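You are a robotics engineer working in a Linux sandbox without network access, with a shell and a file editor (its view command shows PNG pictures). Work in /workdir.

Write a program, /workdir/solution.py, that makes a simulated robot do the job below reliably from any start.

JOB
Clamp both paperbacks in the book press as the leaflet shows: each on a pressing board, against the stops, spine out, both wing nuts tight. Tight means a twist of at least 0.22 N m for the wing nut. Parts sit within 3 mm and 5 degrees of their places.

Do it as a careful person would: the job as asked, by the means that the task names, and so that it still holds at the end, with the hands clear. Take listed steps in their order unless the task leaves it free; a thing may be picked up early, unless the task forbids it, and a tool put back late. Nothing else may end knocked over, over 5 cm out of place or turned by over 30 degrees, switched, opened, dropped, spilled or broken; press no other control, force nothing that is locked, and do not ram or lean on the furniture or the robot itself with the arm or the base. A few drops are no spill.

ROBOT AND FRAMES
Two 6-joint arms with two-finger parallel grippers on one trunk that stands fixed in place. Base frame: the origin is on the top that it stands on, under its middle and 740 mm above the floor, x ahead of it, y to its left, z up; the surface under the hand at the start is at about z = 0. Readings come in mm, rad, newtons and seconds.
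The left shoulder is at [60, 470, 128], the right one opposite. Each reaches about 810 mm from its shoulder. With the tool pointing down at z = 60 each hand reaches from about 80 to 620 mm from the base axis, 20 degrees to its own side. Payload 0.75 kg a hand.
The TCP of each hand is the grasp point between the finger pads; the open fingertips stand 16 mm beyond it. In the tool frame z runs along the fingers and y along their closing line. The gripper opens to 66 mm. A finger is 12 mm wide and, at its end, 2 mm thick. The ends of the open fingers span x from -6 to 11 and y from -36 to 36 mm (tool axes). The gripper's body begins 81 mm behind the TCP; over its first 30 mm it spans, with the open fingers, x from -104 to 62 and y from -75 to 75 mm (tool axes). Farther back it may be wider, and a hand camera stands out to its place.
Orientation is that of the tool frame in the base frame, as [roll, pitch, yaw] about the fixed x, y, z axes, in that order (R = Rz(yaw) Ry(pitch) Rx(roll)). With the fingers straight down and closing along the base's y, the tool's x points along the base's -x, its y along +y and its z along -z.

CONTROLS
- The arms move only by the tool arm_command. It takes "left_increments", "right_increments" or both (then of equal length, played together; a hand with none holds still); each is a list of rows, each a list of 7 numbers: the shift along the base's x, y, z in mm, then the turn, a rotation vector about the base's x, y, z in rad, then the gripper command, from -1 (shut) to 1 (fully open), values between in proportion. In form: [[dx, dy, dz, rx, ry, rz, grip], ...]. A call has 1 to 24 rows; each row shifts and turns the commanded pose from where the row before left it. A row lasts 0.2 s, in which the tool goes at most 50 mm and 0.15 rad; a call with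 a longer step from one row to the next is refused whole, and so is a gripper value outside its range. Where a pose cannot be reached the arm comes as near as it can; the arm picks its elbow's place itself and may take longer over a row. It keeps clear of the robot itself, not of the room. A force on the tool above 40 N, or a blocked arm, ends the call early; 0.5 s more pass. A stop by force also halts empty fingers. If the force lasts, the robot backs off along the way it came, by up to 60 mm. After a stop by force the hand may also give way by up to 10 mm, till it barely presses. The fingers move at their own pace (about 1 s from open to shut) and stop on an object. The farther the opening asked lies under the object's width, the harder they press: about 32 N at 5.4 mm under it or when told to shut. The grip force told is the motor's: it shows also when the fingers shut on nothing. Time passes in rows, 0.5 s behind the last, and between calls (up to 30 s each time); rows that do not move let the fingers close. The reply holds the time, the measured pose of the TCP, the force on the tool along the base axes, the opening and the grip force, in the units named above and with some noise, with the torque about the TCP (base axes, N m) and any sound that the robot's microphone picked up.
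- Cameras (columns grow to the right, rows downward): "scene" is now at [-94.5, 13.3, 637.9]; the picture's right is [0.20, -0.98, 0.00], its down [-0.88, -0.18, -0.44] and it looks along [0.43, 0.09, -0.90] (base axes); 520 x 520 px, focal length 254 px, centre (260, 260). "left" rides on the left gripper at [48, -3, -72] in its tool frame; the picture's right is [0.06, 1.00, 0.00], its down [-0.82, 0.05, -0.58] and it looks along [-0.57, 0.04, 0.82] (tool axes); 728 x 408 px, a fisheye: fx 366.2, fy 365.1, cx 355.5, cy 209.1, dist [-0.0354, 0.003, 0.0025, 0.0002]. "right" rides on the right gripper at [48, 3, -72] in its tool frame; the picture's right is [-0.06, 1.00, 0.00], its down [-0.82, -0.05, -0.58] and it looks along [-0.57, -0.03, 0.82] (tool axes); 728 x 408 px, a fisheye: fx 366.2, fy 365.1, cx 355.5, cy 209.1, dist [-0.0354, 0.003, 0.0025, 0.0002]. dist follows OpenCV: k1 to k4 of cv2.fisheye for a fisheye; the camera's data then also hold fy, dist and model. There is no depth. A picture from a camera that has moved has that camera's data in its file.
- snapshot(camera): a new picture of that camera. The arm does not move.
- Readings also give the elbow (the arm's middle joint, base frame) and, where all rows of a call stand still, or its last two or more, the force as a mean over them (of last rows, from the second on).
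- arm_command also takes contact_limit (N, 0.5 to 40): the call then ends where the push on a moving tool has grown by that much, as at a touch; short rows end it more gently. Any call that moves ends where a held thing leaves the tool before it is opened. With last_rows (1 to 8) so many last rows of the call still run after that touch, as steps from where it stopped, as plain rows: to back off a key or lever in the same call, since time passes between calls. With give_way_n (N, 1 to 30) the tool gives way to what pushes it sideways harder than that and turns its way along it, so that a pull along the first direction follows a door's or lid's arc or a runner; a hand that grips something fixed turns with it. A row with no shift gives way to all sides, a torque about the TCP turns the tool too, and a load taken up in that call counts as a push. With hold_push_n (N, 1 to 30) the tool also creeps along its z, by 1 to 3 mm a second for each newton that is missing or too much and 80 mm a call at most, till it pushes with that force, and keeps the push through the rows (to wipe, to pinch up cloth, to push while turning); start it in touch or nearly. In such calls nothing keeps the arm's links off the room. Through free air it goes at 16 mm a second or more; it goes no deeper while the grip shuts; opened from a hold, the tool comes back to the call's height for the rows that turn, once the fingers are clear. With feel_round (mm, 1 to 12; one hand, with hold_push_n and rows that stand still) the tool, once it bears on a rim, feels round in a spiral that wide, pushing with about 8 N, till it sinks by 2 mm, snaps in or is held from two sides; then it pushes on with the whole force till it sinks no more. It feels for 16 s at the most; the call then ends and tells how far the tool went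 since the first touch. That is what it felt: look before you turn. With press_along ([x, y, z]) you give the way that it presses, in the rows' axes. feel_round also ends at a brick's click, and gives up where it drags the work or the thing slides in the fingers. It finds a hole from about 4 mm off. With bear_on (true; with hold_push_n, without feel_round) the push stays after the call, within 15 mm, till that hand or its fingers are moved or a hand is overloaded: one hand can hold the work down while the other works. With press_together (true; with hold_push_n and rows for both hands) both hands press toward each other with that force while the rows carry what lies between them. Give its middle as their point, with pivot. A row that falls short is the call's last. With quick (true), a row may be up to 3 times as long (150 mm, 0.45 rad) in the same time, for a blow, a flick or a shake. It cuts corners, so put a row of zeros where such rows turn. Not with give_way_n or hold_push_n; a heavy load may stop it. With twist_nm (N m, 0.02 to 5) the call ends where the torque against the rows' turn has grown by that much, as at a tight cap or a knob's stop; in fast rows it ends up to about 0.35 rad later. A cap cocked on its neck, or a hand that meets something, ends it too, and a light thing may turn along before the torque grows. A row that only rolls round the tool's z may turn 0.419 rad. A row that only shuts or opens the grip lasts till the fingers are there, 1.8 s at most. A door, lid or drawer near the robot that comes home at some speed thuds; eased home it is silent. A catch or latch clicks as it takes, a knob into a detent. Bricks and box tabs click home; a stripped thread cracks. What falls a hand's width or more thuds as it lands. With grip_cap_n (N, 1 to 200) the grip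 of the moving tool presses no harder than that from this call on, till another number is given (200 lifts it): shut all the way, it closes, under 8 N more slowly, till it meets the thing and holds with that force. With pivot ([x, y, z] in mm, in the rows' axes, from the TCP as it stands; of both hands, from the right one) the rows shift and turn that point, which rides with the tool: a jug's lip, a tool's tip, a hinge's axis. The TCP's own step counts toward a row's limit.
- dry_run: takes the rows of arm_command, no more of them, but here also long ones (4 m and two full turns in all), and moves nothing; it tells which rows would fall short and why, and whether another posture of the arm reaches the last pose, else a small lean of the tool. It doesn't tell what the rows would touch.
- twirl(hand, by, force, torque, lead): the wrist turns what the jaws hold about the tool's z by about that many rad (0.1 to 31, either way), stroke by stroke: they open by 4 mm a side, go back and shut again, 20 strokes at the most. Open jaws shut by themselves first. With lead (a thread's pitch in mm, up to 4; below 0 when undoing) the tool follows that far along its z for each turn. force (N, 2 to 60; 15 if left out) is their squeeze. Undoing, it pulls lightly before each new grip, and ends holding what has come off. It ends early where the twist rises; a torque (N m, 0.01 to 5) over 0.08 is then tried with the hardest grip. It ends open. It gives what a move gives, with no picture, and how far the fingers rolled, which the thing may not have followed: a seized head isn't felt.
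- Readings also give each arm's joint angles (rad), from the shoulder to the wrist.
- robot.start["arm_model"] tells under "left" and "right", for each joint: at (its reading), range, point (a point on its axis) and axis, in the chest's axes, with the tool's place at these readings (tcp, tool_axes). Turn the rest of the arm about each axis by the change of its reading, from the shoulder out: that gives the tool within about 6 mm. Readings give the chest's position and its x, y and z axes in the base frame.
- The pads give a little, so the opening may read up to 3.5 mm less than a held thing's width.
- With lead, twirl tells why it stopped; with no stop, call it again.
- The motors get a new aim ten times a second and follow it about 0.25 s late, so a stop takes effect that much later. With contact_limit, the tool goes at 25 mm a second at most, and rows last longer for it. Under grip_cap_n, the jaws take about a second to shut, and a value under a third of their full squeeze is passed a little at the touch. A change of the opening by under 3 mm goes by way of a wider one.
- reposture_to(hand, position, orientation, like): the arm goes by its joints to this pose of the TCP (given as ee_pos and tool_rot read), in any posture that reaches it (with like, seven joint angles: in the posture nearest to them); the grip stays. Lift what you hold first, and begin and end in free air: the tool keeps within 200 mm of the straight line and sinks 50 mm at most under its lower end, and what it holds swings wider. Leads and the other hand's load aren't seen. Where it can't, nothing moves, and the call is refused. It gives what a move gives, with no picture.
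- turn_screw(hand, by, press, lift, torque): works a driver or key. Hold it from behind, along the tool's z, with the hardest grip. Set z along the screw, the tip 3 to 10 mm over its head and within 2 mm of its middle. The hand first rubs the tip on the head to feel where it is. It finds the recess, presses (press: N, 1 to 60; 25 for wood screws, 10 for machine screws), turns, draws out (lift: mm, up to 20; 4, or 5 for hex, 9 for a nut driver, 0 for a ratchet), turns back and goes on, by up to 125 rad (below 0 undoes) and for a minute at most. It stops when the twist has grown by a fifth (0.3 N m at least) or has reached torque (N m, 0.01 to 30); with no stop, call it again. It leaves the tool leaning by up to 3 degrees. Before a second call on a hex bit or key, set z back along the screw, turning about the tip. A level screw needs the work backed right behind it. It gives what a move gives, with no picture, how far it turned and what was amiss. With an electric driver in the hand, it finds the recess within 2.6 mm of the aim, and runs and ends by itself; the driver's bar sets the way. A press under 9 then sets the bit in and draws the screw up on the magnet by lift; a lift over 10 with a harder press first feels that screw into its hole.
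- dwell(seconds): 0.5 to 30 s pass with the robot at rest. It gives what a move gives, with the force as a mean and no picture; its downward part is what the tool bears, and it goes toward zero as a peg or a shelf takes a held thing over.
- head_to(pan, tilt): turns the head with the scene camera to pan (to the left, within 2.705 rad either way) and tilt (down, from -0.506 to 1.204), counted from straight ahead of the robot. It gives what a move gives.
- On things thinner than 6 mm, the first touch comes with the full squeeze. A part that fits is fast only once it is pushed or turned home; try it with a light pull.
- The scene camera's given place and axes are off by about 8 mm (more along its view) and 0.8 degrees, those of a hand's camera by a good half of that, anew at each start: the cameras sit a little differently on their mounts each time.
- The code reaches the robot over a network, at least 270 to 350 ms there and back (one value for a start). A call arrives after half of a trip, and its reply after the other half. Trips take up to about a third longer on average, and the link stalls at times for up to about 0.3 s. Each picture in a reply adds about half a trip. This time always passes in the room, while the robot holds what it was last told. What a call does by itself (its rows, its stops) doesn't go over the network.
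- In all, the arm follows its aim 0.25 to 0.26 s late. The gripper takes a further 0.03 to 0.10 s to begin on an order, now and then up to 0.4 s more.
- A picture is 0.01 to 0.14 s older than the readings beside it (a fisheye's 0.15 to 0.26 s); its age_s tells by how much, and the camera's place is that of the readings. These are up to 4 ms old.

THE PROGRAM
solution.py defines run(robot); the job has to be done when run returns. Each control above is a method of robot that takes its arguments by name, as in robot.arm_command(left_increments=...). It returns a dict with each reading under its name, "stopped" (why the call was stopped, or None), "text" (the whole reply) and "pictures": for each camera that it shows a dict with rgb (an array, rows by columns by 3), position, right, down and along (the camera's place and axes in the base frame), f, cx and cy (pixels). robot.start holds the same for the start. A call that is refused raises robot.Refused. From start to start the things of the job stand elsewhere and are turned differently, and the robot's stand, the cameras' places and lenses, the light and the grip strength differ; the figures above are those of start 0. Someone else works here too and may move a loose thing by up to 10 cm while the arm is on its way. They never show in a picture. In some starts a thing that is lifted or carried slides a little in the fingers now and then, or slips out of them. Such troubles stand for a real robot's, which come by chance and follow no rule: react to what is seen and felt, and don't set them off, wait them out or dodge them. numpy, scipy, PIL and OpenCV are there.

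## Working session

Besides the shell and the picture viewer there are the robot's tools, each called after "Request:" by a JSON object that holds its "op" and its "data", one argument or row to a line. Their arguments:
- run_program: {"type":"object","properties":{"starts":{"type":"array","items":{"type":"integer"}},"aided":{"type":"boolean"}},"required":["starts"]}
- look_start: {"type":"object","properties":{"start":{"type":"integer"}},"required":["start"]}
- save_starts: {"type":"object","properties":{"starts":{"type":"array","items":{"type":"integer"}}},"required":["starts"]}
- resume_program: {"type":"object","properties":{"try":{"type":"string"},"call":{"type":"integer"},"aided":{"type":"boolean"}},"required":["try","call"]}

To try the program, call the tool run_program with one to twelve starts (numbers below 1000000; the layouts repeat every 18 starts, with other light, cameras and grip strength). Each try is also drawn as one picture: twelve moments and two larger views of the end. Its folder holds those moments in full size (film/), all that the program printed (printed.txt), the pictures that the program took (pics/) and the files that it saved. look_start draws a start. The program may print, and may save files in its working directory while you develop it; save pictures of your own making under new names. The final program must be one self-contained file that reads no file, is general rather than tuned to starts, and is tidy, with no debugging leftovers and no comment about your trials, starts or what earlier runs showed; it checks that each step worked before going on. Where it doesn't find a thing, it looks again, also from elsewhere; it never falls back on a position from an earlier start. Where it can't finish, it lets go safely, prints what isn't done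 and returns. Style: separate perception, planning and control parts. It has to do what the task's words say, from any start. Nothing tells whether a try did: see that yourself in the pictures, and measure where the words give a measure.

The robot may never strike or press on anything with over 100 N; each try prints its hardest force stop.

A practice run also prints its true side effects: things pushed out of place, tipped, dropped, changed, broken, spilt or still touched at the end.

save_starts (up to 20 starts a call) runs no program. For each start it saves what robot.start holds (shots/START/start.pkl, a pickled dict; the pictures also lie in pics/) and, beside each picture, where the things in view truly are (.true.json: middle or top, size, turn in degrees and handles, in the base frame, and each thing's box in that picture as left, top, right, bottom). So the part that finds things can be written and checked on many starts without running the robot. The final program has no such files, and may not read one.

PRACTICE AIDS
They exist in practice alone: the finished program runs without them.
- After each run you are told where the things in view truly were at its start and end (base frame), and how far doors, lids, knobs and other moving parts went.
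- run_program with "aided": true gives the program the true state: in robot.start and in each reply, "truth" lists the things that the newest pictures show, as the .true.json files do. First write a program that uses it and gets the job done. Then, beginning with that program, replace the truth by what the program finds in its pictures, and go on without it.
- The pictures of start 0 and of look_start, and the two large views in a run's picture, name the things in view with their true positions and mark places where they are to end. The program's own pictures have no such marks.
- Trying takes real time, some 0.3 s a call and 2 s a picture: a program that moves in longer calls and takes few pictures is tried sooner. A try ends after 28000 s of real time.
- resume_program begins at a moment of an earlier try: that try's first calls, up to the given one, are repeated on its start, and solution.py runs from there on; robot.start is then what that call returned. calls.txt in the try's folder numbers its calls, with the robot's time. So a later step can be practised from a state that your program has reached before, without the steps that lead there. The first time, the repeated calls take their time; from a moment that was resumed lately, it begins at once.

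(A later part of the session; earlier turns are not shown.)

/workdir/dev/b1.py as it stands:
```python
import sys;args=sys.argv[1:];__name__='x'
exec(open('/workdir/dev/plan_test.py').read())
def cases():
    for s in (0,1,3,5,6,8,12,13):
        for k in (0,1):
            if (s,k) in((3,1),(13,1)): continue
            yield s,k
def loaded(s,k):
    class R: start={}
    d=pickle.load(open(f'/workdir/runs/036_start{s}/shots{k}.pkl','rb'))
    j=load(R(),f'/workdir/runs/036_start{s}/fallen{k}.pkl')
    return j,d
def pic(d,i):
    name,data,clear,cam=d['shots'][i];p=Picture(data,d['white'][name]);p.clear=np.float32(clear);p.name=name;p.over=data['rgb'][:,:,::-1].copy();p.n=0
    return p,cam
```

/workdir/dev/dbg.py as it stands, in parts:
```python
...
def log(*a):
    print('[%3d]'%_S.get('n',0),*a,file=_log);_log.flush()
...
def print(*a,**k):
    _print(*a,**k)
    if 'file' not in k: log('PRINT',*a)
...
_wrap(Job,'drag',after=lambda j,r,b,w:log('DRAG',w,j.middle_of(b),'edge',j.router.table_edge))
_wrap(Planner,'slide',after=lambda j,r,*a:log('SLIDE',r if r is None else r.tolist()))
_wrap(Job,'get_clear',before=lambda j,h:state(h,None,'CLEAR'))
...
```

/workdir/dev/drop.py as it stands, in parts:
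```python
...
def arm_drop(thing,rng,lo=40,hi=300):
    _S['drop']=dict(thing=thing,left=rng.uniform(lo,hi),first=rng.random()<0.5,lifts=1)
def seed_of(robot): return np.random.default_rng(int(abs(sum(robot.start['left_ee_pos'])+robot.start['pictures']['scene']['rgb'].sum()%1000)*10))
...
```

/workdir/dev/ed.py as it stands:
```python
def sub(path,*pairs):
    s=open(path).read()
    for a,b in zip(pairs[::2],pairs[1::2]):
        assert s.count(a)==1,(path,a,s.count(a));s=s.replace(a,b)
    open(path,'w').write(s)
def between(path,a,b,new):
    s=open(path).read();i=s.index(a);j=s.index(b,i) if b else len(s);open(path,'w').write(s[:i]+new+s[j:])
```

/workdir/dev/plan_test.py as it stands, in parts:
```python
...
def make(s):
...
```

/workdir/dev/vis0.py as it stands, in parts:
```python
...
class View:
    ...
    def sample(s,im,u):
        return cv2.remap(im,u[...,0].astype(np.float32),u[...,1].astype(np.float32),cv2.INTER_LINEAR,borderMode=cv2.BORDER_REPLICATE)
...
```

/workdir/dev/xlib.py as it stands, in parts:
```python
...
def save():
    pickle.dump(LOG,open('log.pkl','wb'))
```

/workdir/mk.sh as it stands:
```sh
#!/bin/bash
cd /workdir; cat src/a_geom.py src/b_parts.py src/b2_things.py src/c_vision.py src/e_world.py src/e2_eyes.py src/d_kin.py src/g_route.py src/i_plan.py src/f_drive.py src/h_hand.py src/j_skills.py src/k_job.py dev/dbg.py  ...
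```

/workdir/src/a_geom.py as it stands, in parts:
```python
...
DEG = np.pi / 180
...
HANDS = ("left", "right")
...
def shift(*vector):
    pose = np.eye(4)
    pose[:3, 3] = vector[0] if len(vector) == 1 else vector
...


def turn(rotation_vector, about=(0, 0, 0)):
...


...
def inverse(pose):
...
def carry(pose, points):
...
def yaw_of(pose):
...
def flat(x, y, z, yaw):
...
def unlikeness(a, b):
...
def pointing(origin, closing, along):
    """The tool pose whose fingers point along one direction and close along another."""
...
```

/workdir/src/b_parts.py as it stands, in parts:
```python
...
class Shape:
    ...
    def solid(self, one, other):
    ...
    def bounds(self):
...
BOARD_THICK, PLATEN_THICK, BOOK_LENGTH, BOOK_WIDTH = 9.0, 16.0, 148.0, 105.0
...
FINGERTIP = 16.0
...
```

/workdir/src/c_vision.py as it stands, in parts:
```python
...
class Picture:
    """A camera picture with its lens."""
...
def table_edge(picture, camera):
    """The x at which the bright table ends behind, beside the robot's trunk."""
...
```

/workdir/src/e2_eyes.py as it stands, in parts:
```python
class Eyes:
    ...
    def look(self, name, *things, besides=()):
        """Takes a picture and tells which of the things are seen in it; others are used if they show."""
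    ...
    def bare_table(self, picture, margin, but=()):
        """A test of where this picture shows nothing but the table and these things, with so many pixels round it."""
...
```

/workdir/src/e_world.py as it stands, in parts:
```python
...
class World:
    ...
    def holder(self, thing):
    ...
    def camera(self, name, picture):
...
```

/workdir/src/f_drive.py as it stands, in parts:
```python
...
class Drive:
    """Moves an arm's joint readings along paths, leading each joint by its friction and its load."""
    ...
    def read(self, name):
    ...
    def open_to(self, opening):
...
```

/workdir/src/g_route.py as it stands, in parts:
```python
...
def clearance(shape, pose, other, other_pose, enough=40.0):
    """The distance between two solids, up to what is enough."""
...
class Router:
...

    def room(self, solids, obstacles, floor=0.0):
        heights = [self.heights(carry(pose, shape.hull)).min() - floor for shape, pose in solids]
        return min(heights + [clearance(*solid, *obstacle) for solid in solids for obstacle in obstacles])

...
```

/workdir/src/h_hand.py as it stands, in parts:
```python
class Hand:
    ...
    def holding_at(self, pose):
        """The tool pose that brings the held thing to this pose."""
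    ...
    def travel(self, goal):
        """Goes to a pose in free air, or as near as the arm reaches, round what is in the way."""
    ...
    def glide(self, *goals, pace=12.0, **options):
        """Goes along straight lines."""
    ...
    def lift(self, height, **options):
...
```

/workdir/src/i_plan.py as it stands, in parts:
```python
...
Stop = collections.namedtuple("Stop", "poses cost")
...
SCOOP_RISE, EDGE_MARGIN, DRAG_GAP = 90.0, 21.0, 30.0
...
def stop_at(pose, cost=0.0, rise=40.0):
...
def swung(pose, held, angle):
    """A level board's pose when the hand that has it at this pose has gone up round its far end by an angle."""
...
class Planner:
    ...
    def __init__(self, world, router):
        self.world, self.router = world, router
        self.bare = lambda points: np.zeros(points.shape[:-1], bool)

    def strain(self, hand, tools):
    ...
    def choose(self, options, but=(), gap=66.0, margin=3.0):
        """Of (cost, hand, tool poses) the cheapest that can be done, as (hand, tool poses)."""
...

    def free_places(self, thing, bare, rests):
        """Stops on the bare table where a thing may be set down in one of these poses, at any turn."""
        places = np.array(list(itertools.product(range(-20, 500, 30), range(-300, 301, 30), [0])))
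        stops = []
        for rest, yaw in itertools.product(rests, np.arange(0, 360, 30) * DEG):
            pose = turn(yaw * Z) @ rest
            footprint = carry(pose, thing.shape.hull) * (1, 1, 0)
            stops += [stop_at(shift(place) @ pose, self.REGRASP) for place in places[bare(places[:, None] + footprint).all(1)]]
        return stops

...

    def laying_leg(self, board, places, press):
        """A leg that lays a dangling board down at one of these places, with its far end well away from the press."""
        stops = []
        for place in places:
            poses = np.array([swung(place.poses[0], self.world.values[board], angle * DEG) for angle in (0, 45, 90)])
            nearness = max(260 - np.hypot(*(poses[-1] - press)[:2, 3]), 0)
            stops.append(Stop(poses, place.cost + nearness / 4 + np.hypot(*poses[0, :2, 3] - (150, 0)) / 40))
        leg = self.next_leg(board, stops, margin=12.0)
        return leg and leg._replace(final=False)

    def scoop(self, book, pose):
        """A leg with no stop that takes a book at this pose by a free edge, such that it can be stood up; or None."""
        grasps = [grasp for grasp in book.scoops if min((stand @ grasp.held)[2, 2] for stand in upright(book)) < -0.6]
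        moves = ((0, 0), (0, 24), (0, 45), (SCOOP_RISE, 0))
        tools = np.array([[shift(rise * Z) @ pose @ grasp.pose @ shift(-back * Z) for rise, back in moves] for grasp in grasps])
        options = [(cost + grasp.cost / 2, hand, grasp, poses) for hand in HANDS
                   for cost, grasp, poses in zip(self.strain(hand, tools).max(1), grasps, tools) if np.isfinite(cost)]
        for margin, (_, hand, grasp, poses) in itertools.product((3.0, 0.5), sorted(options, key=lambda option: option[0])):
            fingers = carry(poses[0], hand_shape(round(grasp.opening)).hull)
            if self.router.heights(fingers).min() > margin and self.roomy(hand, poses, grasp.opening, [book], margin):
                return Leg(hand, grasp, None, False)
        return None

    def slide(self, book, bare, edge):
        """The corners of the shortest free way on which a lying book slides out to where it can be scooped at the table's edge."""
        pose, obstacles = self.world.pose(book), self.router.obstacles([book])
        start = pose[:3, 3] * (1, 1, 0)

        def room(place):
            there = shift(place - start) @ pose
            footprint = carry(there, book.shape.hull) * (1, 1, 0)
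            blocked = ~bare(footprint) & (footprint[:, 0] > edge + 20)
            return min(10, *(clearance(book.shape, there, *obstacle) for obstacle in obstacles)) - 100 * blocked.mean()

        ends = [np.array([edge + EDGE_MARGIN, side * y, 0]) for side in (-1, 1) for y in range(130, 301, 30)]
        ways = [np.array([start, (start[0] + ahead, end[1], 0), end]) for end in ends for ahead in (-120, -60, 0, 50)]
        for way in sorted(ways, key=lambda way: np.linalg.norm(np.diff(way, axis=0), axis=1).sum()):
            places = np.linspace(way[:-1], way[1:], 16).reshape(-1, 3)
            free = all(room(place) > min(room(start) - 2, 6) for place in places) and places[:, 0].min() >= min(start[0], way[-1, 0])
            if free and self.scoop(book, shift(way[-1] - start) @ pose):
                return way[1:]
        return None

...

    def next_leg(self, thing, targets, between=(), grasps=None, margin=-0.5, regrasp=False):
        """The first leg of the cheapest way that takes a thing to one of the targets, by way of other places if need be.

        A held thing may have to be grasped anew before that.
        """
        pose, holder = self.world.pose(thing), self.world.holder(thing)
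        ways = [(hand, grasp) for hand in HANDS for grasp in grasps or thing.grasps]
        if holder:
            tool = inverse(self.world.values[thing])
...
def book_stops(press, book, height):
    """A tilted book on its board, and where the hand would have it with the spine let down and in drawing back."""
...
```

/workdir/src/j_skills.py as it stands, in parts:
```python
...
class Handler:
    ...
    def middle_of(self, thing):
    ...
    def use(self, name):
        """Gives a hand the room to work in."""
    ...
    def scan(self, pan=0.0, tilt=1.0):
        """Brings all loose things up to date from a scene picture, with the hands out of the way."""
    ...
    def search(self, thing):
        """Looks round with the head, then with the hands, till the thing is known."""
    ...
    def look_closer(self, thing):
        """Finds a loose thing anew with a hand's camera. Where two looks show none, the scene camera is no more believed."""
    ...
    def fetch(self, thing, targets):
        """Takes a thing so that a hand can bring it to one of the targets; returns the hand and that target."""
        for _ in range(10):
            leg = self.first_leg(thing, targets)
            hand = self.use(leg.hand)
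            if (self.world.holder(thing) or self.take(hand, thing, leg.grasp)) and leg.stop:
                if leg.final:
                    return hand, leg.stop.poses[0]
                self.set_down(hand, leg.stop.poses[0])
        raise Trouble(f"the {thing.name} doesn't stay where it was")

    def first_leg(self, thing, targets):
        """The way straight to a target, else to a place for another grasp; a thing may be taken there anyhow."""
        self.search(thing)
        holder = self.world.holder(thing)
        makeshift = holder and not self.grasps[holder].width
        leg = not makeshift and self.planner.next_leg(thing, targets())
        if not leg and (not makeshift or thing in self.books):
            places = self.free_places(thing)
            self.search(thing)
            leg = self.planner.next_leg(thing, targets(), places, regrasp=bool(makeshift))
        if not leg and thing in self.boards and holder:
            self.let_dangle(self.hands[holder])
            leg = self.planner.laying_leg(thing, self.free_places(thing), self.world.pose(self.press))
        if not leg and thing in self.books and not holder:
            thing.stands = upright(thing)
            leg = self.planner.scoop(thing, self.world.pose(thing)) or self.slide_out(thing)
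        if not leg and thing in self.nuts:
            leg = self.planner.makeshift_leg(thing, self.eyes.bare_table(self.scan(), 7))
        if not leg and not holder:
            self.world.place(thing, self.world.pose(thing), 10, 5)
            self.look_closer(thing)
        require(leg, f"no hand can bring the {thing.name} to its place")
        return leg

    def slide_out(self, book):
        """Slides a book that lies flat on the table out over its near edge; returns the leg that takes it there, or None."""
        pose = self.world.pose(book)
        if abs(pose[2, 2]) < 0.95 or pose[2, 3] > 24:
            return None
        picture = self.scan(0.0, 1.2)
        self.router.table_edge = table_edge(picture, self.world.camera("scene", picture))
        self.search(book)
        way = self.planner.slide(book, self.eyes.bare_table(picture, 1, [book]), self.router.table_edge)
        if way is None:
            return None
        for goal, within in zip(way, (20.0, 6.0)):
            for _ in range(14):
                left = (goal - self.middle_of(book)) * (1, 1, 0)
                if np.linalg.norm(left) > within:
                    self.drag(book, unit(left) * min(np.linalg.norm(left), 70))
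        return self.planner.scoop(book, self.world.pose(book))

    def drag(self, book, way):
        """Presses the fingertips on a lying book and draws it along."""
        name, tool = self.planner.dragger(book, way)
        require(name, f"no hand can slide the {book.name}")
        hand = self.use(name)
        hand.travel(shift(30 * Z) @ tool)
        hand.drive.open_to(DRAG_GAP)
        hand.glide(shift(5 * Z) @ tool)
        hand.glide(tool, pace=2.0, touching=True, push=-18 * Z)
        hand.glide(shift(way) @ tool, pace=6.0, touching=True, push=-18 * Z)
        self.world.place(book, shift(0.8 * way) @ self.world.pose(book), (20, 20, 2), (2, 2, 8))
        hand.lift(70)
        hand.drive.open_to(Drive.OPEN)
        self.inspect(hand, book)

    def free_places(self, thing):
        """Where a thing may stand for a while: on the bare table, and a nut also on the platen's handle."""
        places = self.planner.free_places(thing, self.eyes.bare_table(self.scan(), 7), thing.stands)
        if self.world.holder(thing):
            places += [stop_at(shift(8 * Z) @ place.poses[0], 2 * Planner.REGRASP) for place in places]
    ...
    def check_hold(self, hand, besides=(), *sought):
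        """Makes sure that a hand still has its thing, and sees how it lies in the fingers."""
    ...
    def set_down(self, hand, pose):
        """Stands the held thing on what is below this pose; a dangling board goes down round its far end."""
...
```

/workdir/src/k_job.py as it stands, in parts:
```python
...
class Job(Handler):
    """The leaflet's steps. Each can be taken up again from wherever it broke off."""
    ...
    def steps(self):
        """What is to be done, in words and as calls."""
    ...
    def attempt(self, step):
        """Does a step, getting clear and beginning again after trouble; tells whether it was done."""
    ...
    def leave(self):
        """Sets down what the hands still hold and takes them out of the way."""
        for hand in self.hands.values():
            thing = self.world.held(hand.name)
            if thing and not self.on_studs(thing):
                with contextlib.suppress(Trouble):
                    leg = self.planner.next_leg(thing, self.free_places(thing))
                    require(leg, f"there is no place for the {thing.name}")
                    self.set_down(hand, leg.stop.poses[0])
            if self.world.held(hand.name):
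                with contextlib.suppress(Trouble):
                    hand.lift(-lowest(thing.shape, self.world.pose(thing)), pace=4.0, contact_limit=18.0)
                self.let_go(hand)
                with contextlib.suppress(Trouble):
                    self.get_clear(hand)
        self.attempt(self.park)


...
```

```bash
cd /workdir && python - <<'E'
import sys;sys.path.insert(0,'dev')
from ed import *
between('src/i_plan.py','    def laying_leg(','    def scoop(','''    def laying_leg(self, board, places):
        """A leg that lays a dangling board down at one of these places where it has room, however far it has swung."""
        held, stops = self.world.values[board], []
        load, obstacles = self.router.load(self.world.holder(board)), self.router.obstacles()
        for place in places:
            poses = np.array([swung(place.poses[0], held, angle * DEG) for angle in (0, 45, 90)])
            top = poses[-1] @ inverse(held)
            if top[0, 3] > -30:
                room = self.router.room([(shape, top @ pose) for shape, pose in load], obstacles, -40.0)
                stops.append(Stop(poses, place.cost + max(25 - room, 0) + np.hypot(*poses[0, :2, 3] - (150, 0)) / 40))
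        leg = self.next_leg(board, stops, margin=12.0)
        return leg and leg._replace(final=False)

''')
between('src/i_plan.py','    def slide(','    def next_leg(','''    def hindrance(self, book, places, bare):
        """How hard a lying book slides at these places: over low things, and much harder against those that reach up to it."""
        pose = self.world.pose(book)
        spots = list(itertools.product(np.linspace(-0.55, 0.55, 11) * BOOK_LENGTH, np.linspace(-0.55, 0.55, 8) * BOOK_WIDTH, [0]))
        points = places[..., None, :] + carry(pose, spots) - pose[:3, 3] * (1, 1, 0)
        ground = points * (1, 1, 0)
        low = (~bare(ground) & (ground[..., 0] > self.router.table_edge + 20)) | self.router.filled(ground + 4 * Z, [book])
        return 1 + 40 * low.mean(-1) + 600 * self.router.filled(points, [book]).mean(-1) + 8 * self.failures(places)

    def slide(self, book, bare):
        """The first stretch of the least hindered way on which a lying book slides to where it can be scooped at the table's edge."""
        pose, step = self.world.pose(book), 15
        places = np.moveaxis(np.mgrid[0:690:step, -450:451:step, 0:1][..., 0], 0, -1) + (self.router.table_edge + EDGE_MARGIN) * X
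        ways, hindrance = places - pose[:3, 3] * (1, 1, 0), self.hindrance(book, places, bare)
        to_go = np.full(hindrance.shape, 1e6)
        for column in range(0, len(to_go[0]), 2):
            if 140 < abs(places[0, column, 1]) < 310 and self.scoop(book, shift(ways[0, column]) @ flat(*pose[:2, 3], 10, yaw_of(pose))):
                to_go[0, column] = 0
        for _ in range(120):
            to_go = np.minimum(to_go, hindrance + cv2.erode(to_go, np.ones((3, 3))))
        lengths = np.linalg.norm(ways, axis=2)
        cells = (places - np.linspace(0 * ways, ways, 6) - places[0, 0])[..., :2] / step
        on_the_way = Picture.sample(hindrance, np.clip(cells, 0, np.subtract(hindrance.shape, 1))[..., ::-1]).mean(0)
        costs = np.where(lengths < 72, to_go + 0.6 * on_the_way * lengths / step, np.inf)
        return ways.reshape(-1, 3)[costs.argmin()]

    def dragger(self, book, way):
        """The hand and its pose with which the fingertips can press on a lying book and drag it this far."""
        pose, options = self.world.pose(book), []
        up = pose[:3, 2] * np.sign(pose[2, 2])
        point = pose[:3, 3] + book.shape.bounds[1, 2] * up + 12 * (X - up[0] * up)
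        for hand, heading, lean in itertools.product(HANDS, np.arange(0, 360, 15) * DEG, (0, 20 * DEG)):
            tool = shift(point) @ turn(heading * Z) @ turn(lean * Y) @ pointing(0 * Z, Y, -Z) @ shift(-FINGERTIP * Z)
            uneven = DRAG_GAP / 2 * abs(tool[:3, 1] @ up) / up[2]
            tools = [shift(uneven * Z + moved) @ tool for moved in (0 * Z, way, way + 50 * Z)]
            options.append((unlikeness(tool, self.world.tool(hand)) / 100 + 5 * lean + uneven, hand, tools))
        hand, tools = self.choose(options, [book], DRAG_GAP)
        return hand, hand and tools[0]

''')
sub('src/i_plan.py','''        self.bare = lambda points: np.zeros(points.shape[:-1], bool)
''','''        self.bare, self.awkward = lambda points: np.zeros(points.shape[:-1], bool), []

    def failures(self, places):
        """How often a thing couldn't be brought near each of these places."""
        return sum(np.linalg.norm((places - place)[..., :2], axis=-1) < 35 for place in self.awkward)
''','''            stops += [stop_at(shift(place) @ pose, self.REGRASP) for place in places[bare(places[:, None] + footprint).all(1)]]''',
'''            free = places[bare(places[:, None] + footprint).all(1)]
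            stops += [stop_at(shift(place) @ pose, self.REGRASP + 4 * self.failures(place)) for place in free]''')
sub('src/g_route.py','''    def room(self, solids''','''    def filled(self, points, but=()):
        """Which of the points lie in a solid."""
        inside = np.zeros(points.shape[:-1], bool)
        for shape, pose in self.obstacles(but):
            there = carry(inverse(pose), points)
            near = ((there > shape.boxes[:, 0].min(0)) & (there < shape.boxes[:, 1].max(0))).all(-1)
            inside[near] |= ((there[near, None] > shape.boxes[:, 0]) & (there[near, None] < shape.boxes[:, 1])).all(2).any(1)
        return inside

    def room(self, solids''')
between('src/j_skills.py','    def slide_out(','    def free_places(','''    def slide_out(self, book):
        """Slides a lying book towards the table's near edge till a hand can take it; returns that leg, or None."""
        picture = self.scan(0.0, 1.2)
        self.router.table_edge = table_edge(picture, self.world.camera("scene", picture))
        self.search(book)
        bare = self.eyes.bare_table(picture, 1, [book])
        for _ in range(20):
            start, way = self.middle_of(book), self.planner.slide(book, bare)
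            arrived = np.linalg.norm(way) < 7 or start[0] < self.router.table_edge + EDGE_MARGIN + 2 and abs(way[1]) < 20
            if not arrived:
                self.drag(book, way)
                if (self.middle_of(book) - start) @ way < 0.15 * way @ way:
                    self.planner.awkward.append(start + way)
            leg = (arrived or self.middle_of(book)[2] > 20) and self.planner.scoop(book, self.world.pose(book))
            if leg or arrived:
                return leg
        return None

    def drag(self, book, way):
        """Presses the fingertips on a lying book and draws it along, if a hand can."""
        name, tool = self.planner.dragger(book, way)
        if not name:
            return
        hand, propped = self.use(name), self.middle_of(book)[2] > 16
        hand.travel(shift(30 * Z) @ tool)
        hand.drive.open_to(DRAG_GAP)
        hand.glide(shift(5 * Z) @ tool)
        hand.glide(tool, pace=2.0, touching=True, push=-18 * Z)
        hand.glide(shift(way) @ hand.pose, pace=6.0, touching=True, push=-18 * Z)
        self.world.place(book, shift(0.8 * way) @ self.world.pose(book), (20, 20, 2), (2, 2, 8))
        hand.lift(70)
        hand.drive.open_to(Drive.OPEN)
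        if propped or not all(self.eyes.look(name, book)):
            self.look_closer(book)
            self.search(book)

''')
sub('src/j_skills.py','''self.free_places(thing), self.world.pose(self.press))''','''self.free_places(thing))''',
'''                self.set_down(hand, leg.stop.poses[0])
        raise''','''                self.planner.awkward.append(leg.stop.poses[0][:3, 3])
                self.set_down(hand, leg.stop.poses[0])
                self.planner.awkward.pop()
        raise''')
sub('src/k_job.py','''                    leg = self.planner.next_leg(thing, self.free_places(thing))''','''                    leg = (self.planner.laying_leg if thing.dangles else self.planner.next_leg)(thing, self.free_places(thing))''')
sub('dev/dbg.py',"log('SLIDE',r if r is None else r.tolist())","log('SLIDE',r)")
E
./mk.sh; cat > /tmp/t4.py <<'E'
exec(open('/workdir/dev/b1.py').read())
def walk(j,book,bare,P,tag):
    w=j.world;t=time.time();out=[]
    for i in range(14):
        w.place(book,P,1,1);way=j.planner.slide(book,bare)
        if np.linalg.norm(way)<7: break
        n=j.planner.dragger(book,way)[0];P=shift(way)@P;F=flat(*P[:2,3],10,yaw_of(P))
        c=min(clearance(book.shape,F,*o) for o in j.router.obstacles([book]))
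        out.append('%d,%d:%s%d'%(*P[:2,3],(n or '-')[0],c))
        if c>-3: P=F
    _print(tag,' '.join(out),'%.0fs'%(time.time()-t),flush=True)
for s in (4,9,10,15):
    class R: start={}
    j=load(R(),f'/workdir/runs/044_start{s}/step3.pkl');book=j.books[0];_,bare=make(s);j.router.table_edge=-76;j.planner.bare=bare
    if book not in j.world.values: _print(s,'unknown');continue
    P=j.world.pose(book);walk(j,book,bare,P,(s,P[:3,3]))
out=pickle.load(open('/tmp/fallen.pkl','rb'))
for s,k in ((1,1),(5,1),(6,0),(6,1),(12,0)):
    j,d=loaded(s,k);book=j.books[k];P=out[s,k].copy();P[:3,3]=d['truth'][book.name][0]['centre'];j.world.place(book,P,1,1)
    p,cam=pic(d,0);j.planner.bare=j.eyes.bare_table(p,3);j.router.table_edge=table_edge(p,j.world.camera('scene',p))
    walk(j,book,j.eyes.bare_table(p,1,[book]),P,(s,k,P[:3,3]))
E
timeout 550 python /tmp/t4.py 2>&1 | tail -20 | cut -c1-260
```

```text
(4, array([411.8, -30.8,  29.4])) 350,0:r-5 290,-15:l-6 230,-15:r-6 170,-30:r-5 140,-75:r-4 95,-120:r27 35,-135:r34 -25,-135:r27 -55,-150:r40 10s
(9, array([ 247.7, -271. ,   43.2])) 245,-210:r-9 200,-165:r-9 155,-120:r-8 110,-75:r6 5s
(10, array([362. , -29.2,  37.8])) 305,-60:r-8 245,-60:r-8 185,-60:r-5 125,-90:r0 65,-120:r22 5,-150:r23 -55,-180:r40 8s
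(15, array([269.1,  26. ,  39.1])) 215,0:l-8 155,-30:r-8 110,-75:r0 95,-90:r9 50,-135:r28 -10,-150:r23 -55,-180:r40 8s
(1, 1, array([ 147., -240.,   13.])) 81,-240:r40 21,-240:r40 -39,-240:r40 -54,-240:r40 5s
(5, 1, array([ 392., -165.,   39.])) 455,-165:r-6 500,-210:r-6 545,-255:r-3 545,-315:r-3 515,-360:r-3 485,-420:r4 455,-450:r29 395,-450:r29 335,-450:r18 275,-450:r28 260,-450:r28 230,-390:r-3 215,-375:r-3 185,-330:r-3 13s
(6, 0, array([ 383., -105.,   15.])) 390,-75:r13 2s
(6, 1, array([ -3., 145.,   9.]))  1s
(12, 0, array([118., 165.,  10.])) 48,165:l28 -12,165:l28 -57,150:l22 4s
```

```bash
cd /workdir && python - <<'E'
import sys;sys.path.insert(0,'dev')
from ed import *
sub('src/i_plan.py','to_go + 0.6 * on_the_way','to_go - hindrance / 2 + 0.6 * on_the_way','to_go[0, column] = 0','to_go[0, column] = 2 * hindrance[0, column]')
E
./mk.sh; timeout 550 python /tmp/t4.py 2>&1 | tail -20 | cut -c1-260; cat > /tmp/x.py <<'E'
exec(open('/workdir/dev/hack_swing_drop.py').read())
def run(robot):
    _S['step']=-1;_S['n']=0;_S['record']=False;rng=seed_of(robot)
    try:
        j=Job(robot);steps=j.steps()
        j.attempt(steps[0][1])
        swing=dict(at=rng.uniform(0.1,0.9),n=int(rng.integers(3,9)),cap=float(rng.uniform(3,6)))
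        if j.world.pose(j.press)[0,3]<205:
            _S['swing']=swing;print('board',j.attempt(steps[1][1]))
        else:
            book=j.books[0];arm_drop(book,rng,40,380)
            def get():
                hand,pose=j.fetch(book,lambda:book_stops(j.world.pose(j.press),book,59))
                hand.travel(hand.holding_at(shift(60*Z)@pose));j.check_hold(hand)
            print('book',j.attempt(get),_S['drop'] is None)
        save(j,'end')
    except Exception: print(traceback.format_exc()[-1200:])
E
./mk.sh dev/drop.py /tmp/x.py
```

```text
(4, array([411.8, -30.8,  29.4])) 350,0:r-5 290,-15:l-6 230,-15:r-6 170,-45:r-5 125,-90:r1 110,-105:r14 50,-135:r36 -10,-135:r28 -55,-150:r40 10s
(9, array([ 247.7, -271. ,   43.2])) 245,-210:r-9 200,-165:r-9 155,-120:r-8 95,-90:r11 50,-120:r11 6s
(10, array([362. , -29.2,  37.8])) 305,-60:r-8 245,-60:r-8 185,-60:r-5 125,-90:r0 65,-120:r22 5,-150:r23 -55,-180:r40 8s
(15, array([269.1,  26. ,  39.1])) 215,0:l-8 155,-15:r-8 110,-60:r-8 80,-90:r2 80,-105:r15 20,-135:r14 -40,-165:r38 -55,-180:r40 9s
(1, 1, array([ 147., -240.,   13.])) 81,-240:r40 21,-240:r40 -39,-240:r40 -54,-240:r40 5s
(5, 1, array([ 392., -165.,   39.])) 455,-165:r-6 500,-210:r-6 545,-255:r-3 545,-315:r-3 515,-360:r-3 485,-420:r4 455,-450:r29 395,-450:r29 335,-450:r18 275,-450:r28 230,-405:r-3 200,-345:r-6 170,-315:r-3 140,-285:r11 14s
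(6, 0, array([ 383., -105.,   15.])) 390,-75:r13 345,-30:r3 285,0:-3 225,30:-2 165,30:-3 135,90:--8 120,105:l3 9s
(6, 1, array([ -3., 145.,   9.]))  1s
(12, 0, array([118., 165.,  10.])) 48,165:l28 -12,165:l28 -57,150:l22 4s
```

```bash
cd /workdir && ./mk.sh; cat > /tmp/t5.py <<'E'
exec(open('/workdir/dev/b1.py').read())
out=pickle.load(open('/tmp/fallen.pkl','rb'))
j,d=loaded(6,1);book=j.books[1];P=out[6,1];p,cam=pic(d,0);j.planner.bare=j.eyes.bare_table(p,3);j.router.table_edge=e=-81
_print(yaw_of(P)/DEG,P[2,2])
for y in (150,210,270,-150,-210):
    _print(y,[ (lambda r:r and int(r.grasp.cost))(j.planner.scoop(book,flat(e+21,y,10,a*DEG))) for a in range(0,360,20)],flush=True)
j.world.place(book,P,1,1);bare=j.eyes.bare_table(p,1,[book])
pl=np.moveaxis(np.mgrid[0:120:15,105:256:15,0:1][...,0],0,-1)+(e+21)*X
_print(j.planner.hindrance(book,pl,bare),j.planner.slide(book,bare))
E
timeout 550 python /tmp/t5.py 2>&1 | tail -20 | cut -c1-260
```

```text
120.65577144110092 -0.9999808652137157
150 [7, 8, 9, 8, 10, 10, 9, 7, 6, 7, 5, 4, 0, 1, 2, 3, 7, 6]
210 [7, 8, 8, 8, 10, 10, 9, 6, 5, 7, 4, 3, 0, 1, 2, 3, 2, 5]
270 [7, 7, 7, 8, 10, 12, 9, 8, 8, 7, 7, 5, 3, 1, 2, 2, 2, 5]
-150 [7, 6, 5, 9, 9, 10, 8, 9, 8, 7, 6, 5, 3, 2, 1, 0, 2, 5]
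-210 [7, 6, 8, 9, 10, 12, 9, 8, 8, 7, 6, 2, 3, 2, 1, 0, 3, 4]
[[30.5 15.5  1.   1.   1.   1.   1.   1.   1.   1.   1. ]
 [45.1 23.3  8.3  1.   1.   1.   1.   1.   1.   1.   1. ]
 [66.9 37.4 15.5  1.   1.   1.   1.   1.   1.   1.   1. ]
 [81.  44.6 15.5  1.   1.   1.   1.   1.   1.   1.   1. ]
 [73.7 44.6 15.5  1.   1.   1.   1.   1.   1.   1.   1. ]
 [66.5 37.4 15.5  1.   1.   1.   1.   1.   1.   1.   1. ]
 [51.9 30.1 15.5  1.   1.   1.   1.   1.   1.   1.   1. ]
 [37.4 22.8  8.3  1.   1.   1.   1.   1.   1.   1.   1. ]] [-8.3  9.2  0. ]
```

```bash
cd /workdir && python - <<'E'
import sys;sys.path.insert(0,'dev')
from ed import *
sub('src/i_plan.py','''        for _ in range(120):
            to_go = np.minimum(to_go, hindrance + cv2.erode(to_go, np.ones((3, 3))))
        lengths = np.linalg.norm(ways, axis=2)
''','''        lengths, goals = np.linalg.norm(ways, axis=2), to_go < 1e6
        for _ in range(120):
            to_go = np.minimum(to_go, hindrance + cv2.erode(to_go, np.ones((3, 3))))
''','np.where(lengths < 72, to_go','np.where((lengths < 72) & (goals | (lengths > 28)), to_go')
E
./mk.sh; timeout 550 python /tmp/t4.py 2>&1 | tail -20 | cut -c1-260; cat dev/hack_swing_drop.py | sed '/^def run/,$d' > /tmp/y.py; sed 1d /tmp/x.py >> /tmp/y.py; cp /tmp/y.py dev/hack2.py; ./mk.sh dev/drop.py dev/hack2.py
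```

```text
(4, array([411.8, -30.8,  29.4])) 350,0:r-5 290,-15:l-6 230,-15:r-6 170,-45:r-5 125,-90:r1 95,-120:r27 35,-135:r34 -25,-135:r27 -55,-150:r40 10s
(9, array([ 247.7, -271. ,   43.2])) 245,-210:r-9 200,-165:r-9 155,-120:r-8 95,-90:r11 50,-120:r11 5,-165:r34 -55,-180:r40 8s
(10, array([362. , -29.2,  37.8])) 305,-60:r-8 245,-60:r-8 185,-60:r-5 125,-90:r0 65,-120:r22 5,-150:r23 -55,-180:r40 8s
(15, array([269.1,  26. ,  39.1])) 215,0:l-8 155,-15:r-8 110,-60:r-8 80,-90:r2 65,-120:r21 5,-150:r23 -55,-180:r40 8s
(1, 1, array([ 147., -240.,   13.])) 81,-240:r40 21,-240:r40 -39,-240:r40 -54,-240:r40 5s
(5, 1, array([ 392., -165.,   39.])) 455,-165:r-6 500,-210:r-6 545,-255:r-3 545,-315:r-3 515,-360:r-3 485,-420:r4 455,-450:r29 395,-450:r29 335,-450:r18 275,-450:r28 230,-405:r-3 200,-345:r-6 170,-315:r-3 140,-285:r11 13s
(6, 0, array([ 383., -105.,   15.])) 390,-75:r13 345,-30:r3 285,0:-3 225,30:-2 165,30:-3 135,90:--8 105,120:l17 45,120:l17 -15,120:l19 -60,150:l40 11s
(6, 1, array([ -3., 145.,   9.])) -30,165:l28 -60,180:l40 3s
(12, 0, array([118., 165.,  10.])) 48,165:l28 -12,165:l28 -57,150:l22 4s
```

Request:
{"op": "run_program", "data": {
  "starts": [0,14,4,9,10,15,6],
  "aided": true
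}}

```text
start 0: the program ran to its end; ended at 427 s after 168 calls; force stops 4, the hardest at 40 N; side effects: none; picture: runs/045_start0/film.png
truly, at the start (base frame, mm): press base middle [178.0, 136.0, 67.0], turned -178.0 degrees; pressing board middle [237.0, 388.0, 27.0], turned -94.0 degrees; green paperback middle [348.0, -121.0, 61.0], turned -93.0 degrees; pressing board middle [355.0, 379.0, 27.0], turned -94.0 degrees; pink paperback middle [345.0, -176.0, 61.0], turned -93.0 degrees; press platen middle [201.0, -199.0, 43.0], turned -93.0 degrees; wing nut middle [300.0, -273.0, 20.0], turned 11.0 degrees; wing nut middle [396.0, -305.0, 20.0], turned -133.0 degrees; press parts holder middle [289.0, -204.0, 15.0], turned -93.0 degrees; book press leaflet middle [556.0, -6.0, 133.0], turned -93.0 degrees; chalk packet middle [630.0, -385.0, 70.0], turned -93.0 degrees; eraser packet middle [630.0, -385.0, 42.0], turned -88.0 degrees; staple packet middle [630.0, -385.0, 14.0], turned -91.0 degrees; book pocket packet middle [610.0, -505.0, 85.0], turned -88.0 degrees; board rest middle [296.0, 384.0, 11.0], turned -94.0 degrees; carbon paper packet middle [610.0, -505.0, 51.0], turned -91.0 degrees
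truly, at the end (base frame, mm): press base middle [178.0, 136.0, 67.0], turned -178.0 degrees; pressing board middle [178.0, 136.0, 55.0], turned 2.0 degrees; green paperback middle [348.0, -121.0, 61.0], turned -93.0 degrees; pressing board middle [355.0, 379.0, 27.0], turned -94.0 degrees; pink paperback middle [345.0, -176.0, 61.0], turned -93.0 degrees; press platen middle [201.0, -199.0, 43.0], turned -93.0 degrees; wing nut middle [300.0, -273.0, 20.0], turned 11.0 degrees; wing nut middle [396.0, -305.0, 20.0], turned -133.0 degrees; board rest middle [296.0, 384.0, 11.0], turned -94.0 degrees; book press leaflet middle [556.0, -6.0, 133.0], turned -93.0 degrees; press parts holder middle [289.0, -204.0, 15.0], turned -93.0 degrees; book pocket packet middle [610.0, -505.0, 85.0], turned -88.0 degrees; carbon paper packet middle [610.0, -505.0, 51.0], turned -91.0 degrees
Trouble: the board swings in the fingers.
Trouble: the left hand was stopped in row 24 (left hand): the force on the tool passed its limit at 40 N (the readings are from after the stop); the commanded pose is now the measured one.
Trouble: the left hand was stopped in row 24 (left hand): the force on the tool passed its limit at 40 N (the readings are from after the stop); the commanded pose is now the measured one.
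Trouble: the left hand was stopped in row 24 (left hand): the force on the tool passed its limit at 40 N (the readings are from after the stop); the commanded pose is now the measured one.
Trouble: the left hand was stopped in row 4 (left hand): the force on the tool passed its limit at 40 N (the readings are from after the stop); the commanded pose is now the measured one.
board True

start 14: the program ran to its end; ended at 313 s after 126 calls; force stops 0; side effects: none; picture: runs/045_start14/film.png
truly, at the start (base frame, mm): press base middle [194.0, 126.0, 67.0], turned -172.0 degrees; pressing board middle [220.0, 398.0, 27.0], turned -89.0 degrees; green paperback middle [354.0, -82.0, 61.0], turned -92.0 degrees; pressing board middle [338.0, 399.0, 27.0], turned -89.0 degrees; pink paperback middle [352.0, -137.0, 61.0], turned -92.0 degrees; press platen middle [208.0, -161.0, 43.0], turned -92.0 degrees; wing nut middle [309.0, -225.0, 20.0], turned -92.0 degrees; wing nut middle [418.0, -200.0, 20.0], turned -93.0 degrees; press parts holder middle [296.0, -164.0, 15.0], turned -92.0 degrees; book press leaflet middle [534.0, 194.0, 133.0], turned -85.0 degrees; board rest middle [279.0, 398.0, 11.0], turned -89.0 degrees; chalk packet middle [630.0, -335.0, 70.0], turned -93.0 degrees; eraser packet middle [630.0, -335.0, 42.0], turned -88.0 degrees; staple packet middle [630.0, -335.0, 14.0], turned -91.0 degrees; book pocket packet middle [610.0, -455.0, 85.0], turned -88.0 degrees
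truly, at the end (base frame, mm): press base middle [194.0, 126.0, 67.0], turned -172.0 degrees; pressing board middle [194.0, 126.0, 55.0], turned 8.0 degrees; green paperback middle [354.0, -82.0, 61.0], turned -92.0 degrees; pressing board middle [338.0, 399.0, 27.0], turned -89.0 degrees; pink paperback middle [352.0, -137.0, 61.0], turned -92.0 degrees; press platen middle [208.0, -161.0, 43.0], turned -92.0 degrees; wing nut middle [309.0, -225.0, 20.0], turned -92.0 degrees; wing nut middle [418.0, -200.0, 20.0], turned -93.0 degrees; book press leaflet middle [534.0, 194.0, 133.0], turned -85.0 degrees; board rest middle [279.0, 398.0, 11.0], turned -89.0 degrees; press parts holder middle [296.0, -164.0, 15.0], turned -92.0 degrees; book pocket packet middle [610.0, -455.0, 85.0], turned -88.0 degrees; carbon paper packet middle [610.0, -455.0, 51.0], turned -91.0 degrees
Trouble: the board swings in the fingers.
board True

start 4: the program ran to its end; ended at 183 s after 73 calls; force stops 0; side effects: press book is still touched; picture: runs/045_start4/film.png
truly, at the start (base frame, mm): press base middle [237.0, 135.0, 67.0], turned 177.0 degrees; pressing board middle [288.0, 472.0, 27.0], turned -108.0 degrees; green paperback middle [409.0, -79.0, 61.0], turned -91.0 degrees; pressing board middle [400.0, 435.0, 27.0], turned -108.0 degrees; pink paperback middle [408.0, -134.0, 61.0], turned -91.0 degrees; press platen middle [265.0, -162.0, 43.0], turned -91.0 degrees; wing nut middle [340.0, -220.0, 20.0], turned 61.0 degrees; wing nut middle [619.0, -202.0, 12.0], turned 177.0 degrees; press parts holder middle [353.0, -163.0, 15.0], turned -91.0 degrees; book press leaflet middle [615.0, 143.0, 133.0], turned -90.0 degrees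; board rest middle [344.0, 454.0, 11.0], turned -108.0 degrees; chalk packet middle [680.0, -335.0, 70.0], turned -93.0 degrees; eraser packet middle [680.0, -335.0, 42.0], turned -88.0 degrees
truly, at the end (base frame, mm): press base middle [237.0, 135.0, 67.0], turned 177.0 degrees; pressing board middle [288.0, 472.0, 27.0], turned -108.0 degrees; green paperback middle [237.0, 144.0, 168.0], turned -95.0 degrees; pressing board middle [400.0, 435.0, 27.0], turned -108.0 degrees; pink paperback middle [408.0, -134.0, 61.0], turned -91.0 degrees; press platen middle [265.0, -162.0, 43.0], turned -91.0 degrees; wing nut middle [340.0, -220.0, 20.0], turned 61.0 degrees; wing nut middle [619.0, -202.0, 12.0], turned 177.0 degrees; board rest middle [344.0, 454.0, 11.0], turned -108.0 degrees; book press leaflet middle [615.0, 143.0, 133.0], turned -90.0 degrees; press parts holder middle [353.0, -163.0, 15.0], turned -91.0 degrees
Trouble: the right hand was made to drop it.
book True True

start 9: the program ran to its end; ended at 262 s after 102 calls; force stops 0; side effects: press book is still touched; picture: runs/045_start9/film.png
truly, at the start (base frame, mm): press base middle [327.0, 36.0, 67.0], turned -121.0 degrees; pressing board middle [220.0, 325.0, 27.0], turned -85.0 degrees; green paperback middle [410.0, -185.0, 61.0], turned -90.0 degrees; pressing board middle [338.0, 336.0, 27.0], turned -85.0 degrees; pink paperback middle [410.0, -240.0, 61.0], turned -90.0 degrees; press platen middle [173.0, -245.0, 26.0], turned -101.0 degrees; wing nut middle [387.0, -373.0, 20.0], turned 136.0 degrees; wing nut middle [495.0, -334.0, 20.0], turned -56.0 degrees; press parts holder middle [356.0, -270.0, 15.0], turned -90.0 degrees; board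 rest middle [279.0, 330.0, 11.0], turned -85.0 degrees
truly, at the end (base frame, mm): press base middle [327.0, 36.0, 67.0], turned -121.0 degrees; pressing board middle [220.0, 325.0, 27.0], turned -85.0 degrees; green paperback middle [313.0, 43.0, 162.0], turned -31.0 degrees; pink paperback middle [410.0, -240.0, 61.0], turned -90.0 degrees; press platen middle [173.0, -245.0, 26.0], turned -101.0 degrees; wing nut middle [387.0, -373.0, 20.0], turned 136.0 degrees; wing nut middle [495.0, -334.0, 20.0], turned -56.0 degrees; board rest middle [279.0, 330.0, 11.0], turned -85.0 degrees; book press leaflet middle [628.0, 92.0, 133.0], turned -90.0 degrees; press parts holder middle [356.0, -270.0, 15.0], turned -90.0 degrees
Trouble: the right hand was made to drop it.
book True True

start 10: the program ran to its end; ended at 120 s after 45 calls; force stops 0; side effects: press book is still touched; picture: runs/045_start10/film.png
truly, at the start (base frame, mm): press base middle [249.0, 82.0, 67.0], turned 0.0 degrees; pressing board middle [240.0, 328.0, 27.0], turned -98.0 degrees; green paperback middle [410.0, -85.0, 61.0], turned -90.0 degrees; pressing board middle [356.0, 312.0, 27.0], turned -98.0 degrees; pink paperback middle [410.0, -140.0, 61.0], turned -90.0 degrees; press platen middle [267.0, -170.0, 43.0], turned -90.0 degrees; wing nut middle [344.0, -260.0, 20.0], turned -113.0 degrees; wing nut middle [484.0, -271.0, 20.0], turned 144.0 degrees; press parts holder middle [355.0, -170.0, 15.0], turned -90.0 degrees; book press leaflet middle [580.0, 232.0, 133.0], turned -83.0 degrees; board rest middle [298.0, 320.0, 11.0], turned -98.0 degrees; chalk packet middle [680.0, -335.0, 70.0], turned -93.0 degrees; eraser packet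 middle [680.0, -335.0, 42.0], turned -88.0 degrees; book pocket packet middle [660.0, -455.0, 85.0], turned -88.0 degrees; staple packet middle [680.0, -335.0, 14.0], turned -91.0 degrees; carbon paper packet middle [660.0, -455.0, 51.0], turned -91.0 degrees
truly, at the end (base frame, mm): press base middle [249.0, 82.0, 67.0], turned 0.0 degrees; pressing board middle [240.0, 328.0, 27.0], turned -98.0 degrees; green paperback middle [250.0, 71.0, 166.0], turned 92.0 degrees; pressing board middle [356.0, 312.0, 27.0], turned -98.0 degrees; pink paperback middle [410.0, -140.0, 61.0], turned -90.0 degrees; press platen middle [267.0, -170.0, 43.0], turned -90.0 degrees; wing nut middle [344.0, -260.0, 20.0], turned -113.0 degrees; press parts holder middle [355.0, -170.0, 15.0], turned -90.0 degrees; board rest middle [298.0, 320.0, 11.0], turned -98.0 degrees; book press leaflet middle [580.0, 232.0, 133.0], turned -83.0 degrees
book True False

start 15: the program ran to its end; ended at 256 s after 97 calls; force stops 0; side effects: press book is still touched; press book does not stay where it was left; picture: runs/045_start15/film.png
truly, at the start (base frame, mm): press base middle [229.0, 105.0, 67.0], turned 28.0 degrees; pressing board middle [277.0, 433.0, 27.0], turned -76.0 degrees; green paperback middle [410.0, -85.0, 61.0], turned -90.0 degrees; pressing board middle [392.0, 461.0, 27.0], turned -76.0 degrees; pink paperback middle [410.0, -140.0, 61.0], turned -90.0 degrees; press platen middle [267.0, -170.0, 43.0], turned -90.0 degrees; wing nut middle [355.0, -204.0, 20.0], turned 68.0 degrees; wing nut middle [477.0, -198.0, 20.0], turned 35.0 degrees; book press leaflet middle [612.0, 133.0, 133.0], turned -90.0 degrees; press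 parts holder middle [355.0, -170.0, 15.0], turned -90.0 degrees; board rest middle [334.0, 447.0, 11.0], turned -76.0 degrees
truly, at the end (base frame, mm): press base middle [229.0, 105.0, 67.0], turned 28.0 degrees; pressing board middle [277.0, 433.0, 27.0], turned -76.0 degrees; green paperback middle [233.0, 92.0, 164.0], turned 119.0 degrees; pressing board middle [392.0, 461.0, 27.0], turned -76.0 degrees; pink paperback middle [410.0, -141.0, 61.0], turned -90.0 degrees; press platen middle [267.0, -171.0, 43.0], turned -90.0 degrees; wing nut middle [355.0, -205.0, 20.0], turned 68.0 degrees; wing nut middle [477.0, -199.0, 20.0], turned 35.0 degrees; press parts holder middle [355.0, -171.0, 15.0], turned -90.0 degrees; board rest middle [334.0, 447.0, 11.0], turned -76.0 degrees; book press leaflet middle [612.0, 133.0, 133.0], turned -90.0 degrees
Trouble: the right hand was made to drop it.
book True True

start 6: the program ran to its end; ended at 426 s after 174 calls; force stops 2, the hardest at 40 N; side effects: press book is still touched; press book does not stay where it was left; picture: runs/045_start6/film.png
truly, at the start (base frame, mm): press base middle [236.0, 24.0, 67.0], turned -110.0 degrees; pressing board middle [252.0, 336.0, 27.0], turned -91.0 degrees; green paperback middle [409.0, -184.0, 61.0], turned -90.0 degrees; pressing board middle [370.0, 334.0, 27.0], turned -91.0 degrees; pink paperback middle [408.0, -239.0, 61.0], turned -90.0 degrees; press platen middle [265.0, -269.0, 43.0], turned -90.0 degrees; wing nut middle [368.0, -329.0, 20.0], turned -90.0 degrees; wing nut middle [431.0, -313.0, 20.0], turned 0.0 degrees; board rest middle [311.0, 335.0, 11.0], turned -91.0 degrees; drawing pin packet middle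 [680.0, 475.0, 70.0], turned -91.0 degrees; price tag packet middle [660.0, 595.0, 85.0], turned -86.0 degrees; paper clip packet middle [680.0, 475.0, 42.0], turned -86.0 degrees; index card packet middle [660.0, 595.0, 51.0], turned -93.0 degrees; rubber band packet middle [680.0, 475.0, 14.0], turned -93.0 degrees; envelope packet middle [660.0, 595.0, 17.0], turned -88.0 degrees; press parts holder middle [353.0, -269.0, 15.0], turned -90.0 degrees
truly, at the end (base frame, mm): press base middle [236.0, 18.0, 67.0], turned -109.0 degrees; pressing board middle [252.0, 335.0, 27.0], turned -93.0 degrees; green paperback middle [223.0, 24.0, 155.0], turned -19.0 degrees; pressing board middle [372.0, 333.0, 27.0], turned -89.0 degrees; pink paperback middle [408.0, -239.0, 61.0], turned -90.0 degrees; press platen middle [265.0, -269.0, 43.0], turned -90.0 degrees; wing nut middle [368.0, -329.0, 20.0], turned -90.0 degrees; wing nut middle [431.0, -313.0, 20.0], turned 0.0 degrees; board rest middle [311.0, 335.0, 11.0], turned -91.0 degrees; book press leaflet middle [553.0, 101.0, 133.0], turned -88.0 degrees; press parts holder middle [353.0, -269.0, 15.0], turned -90.0 degrees
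Trouble: the left hand was made to drop it.
Trouble: the left hand was stopped in row 6 (left hand): the force on the tool passed its limit at 40 N (the readings are from after the stop); the commanded pose is now the measured one.
Trouble: the left hand was stopped in row 7 (left hand): the force on the tool passed its limit at 40 N (the readings are from after the stop); the commanded pose is now the measured one.
Trouble: the left hand has no free way.
book True True
```

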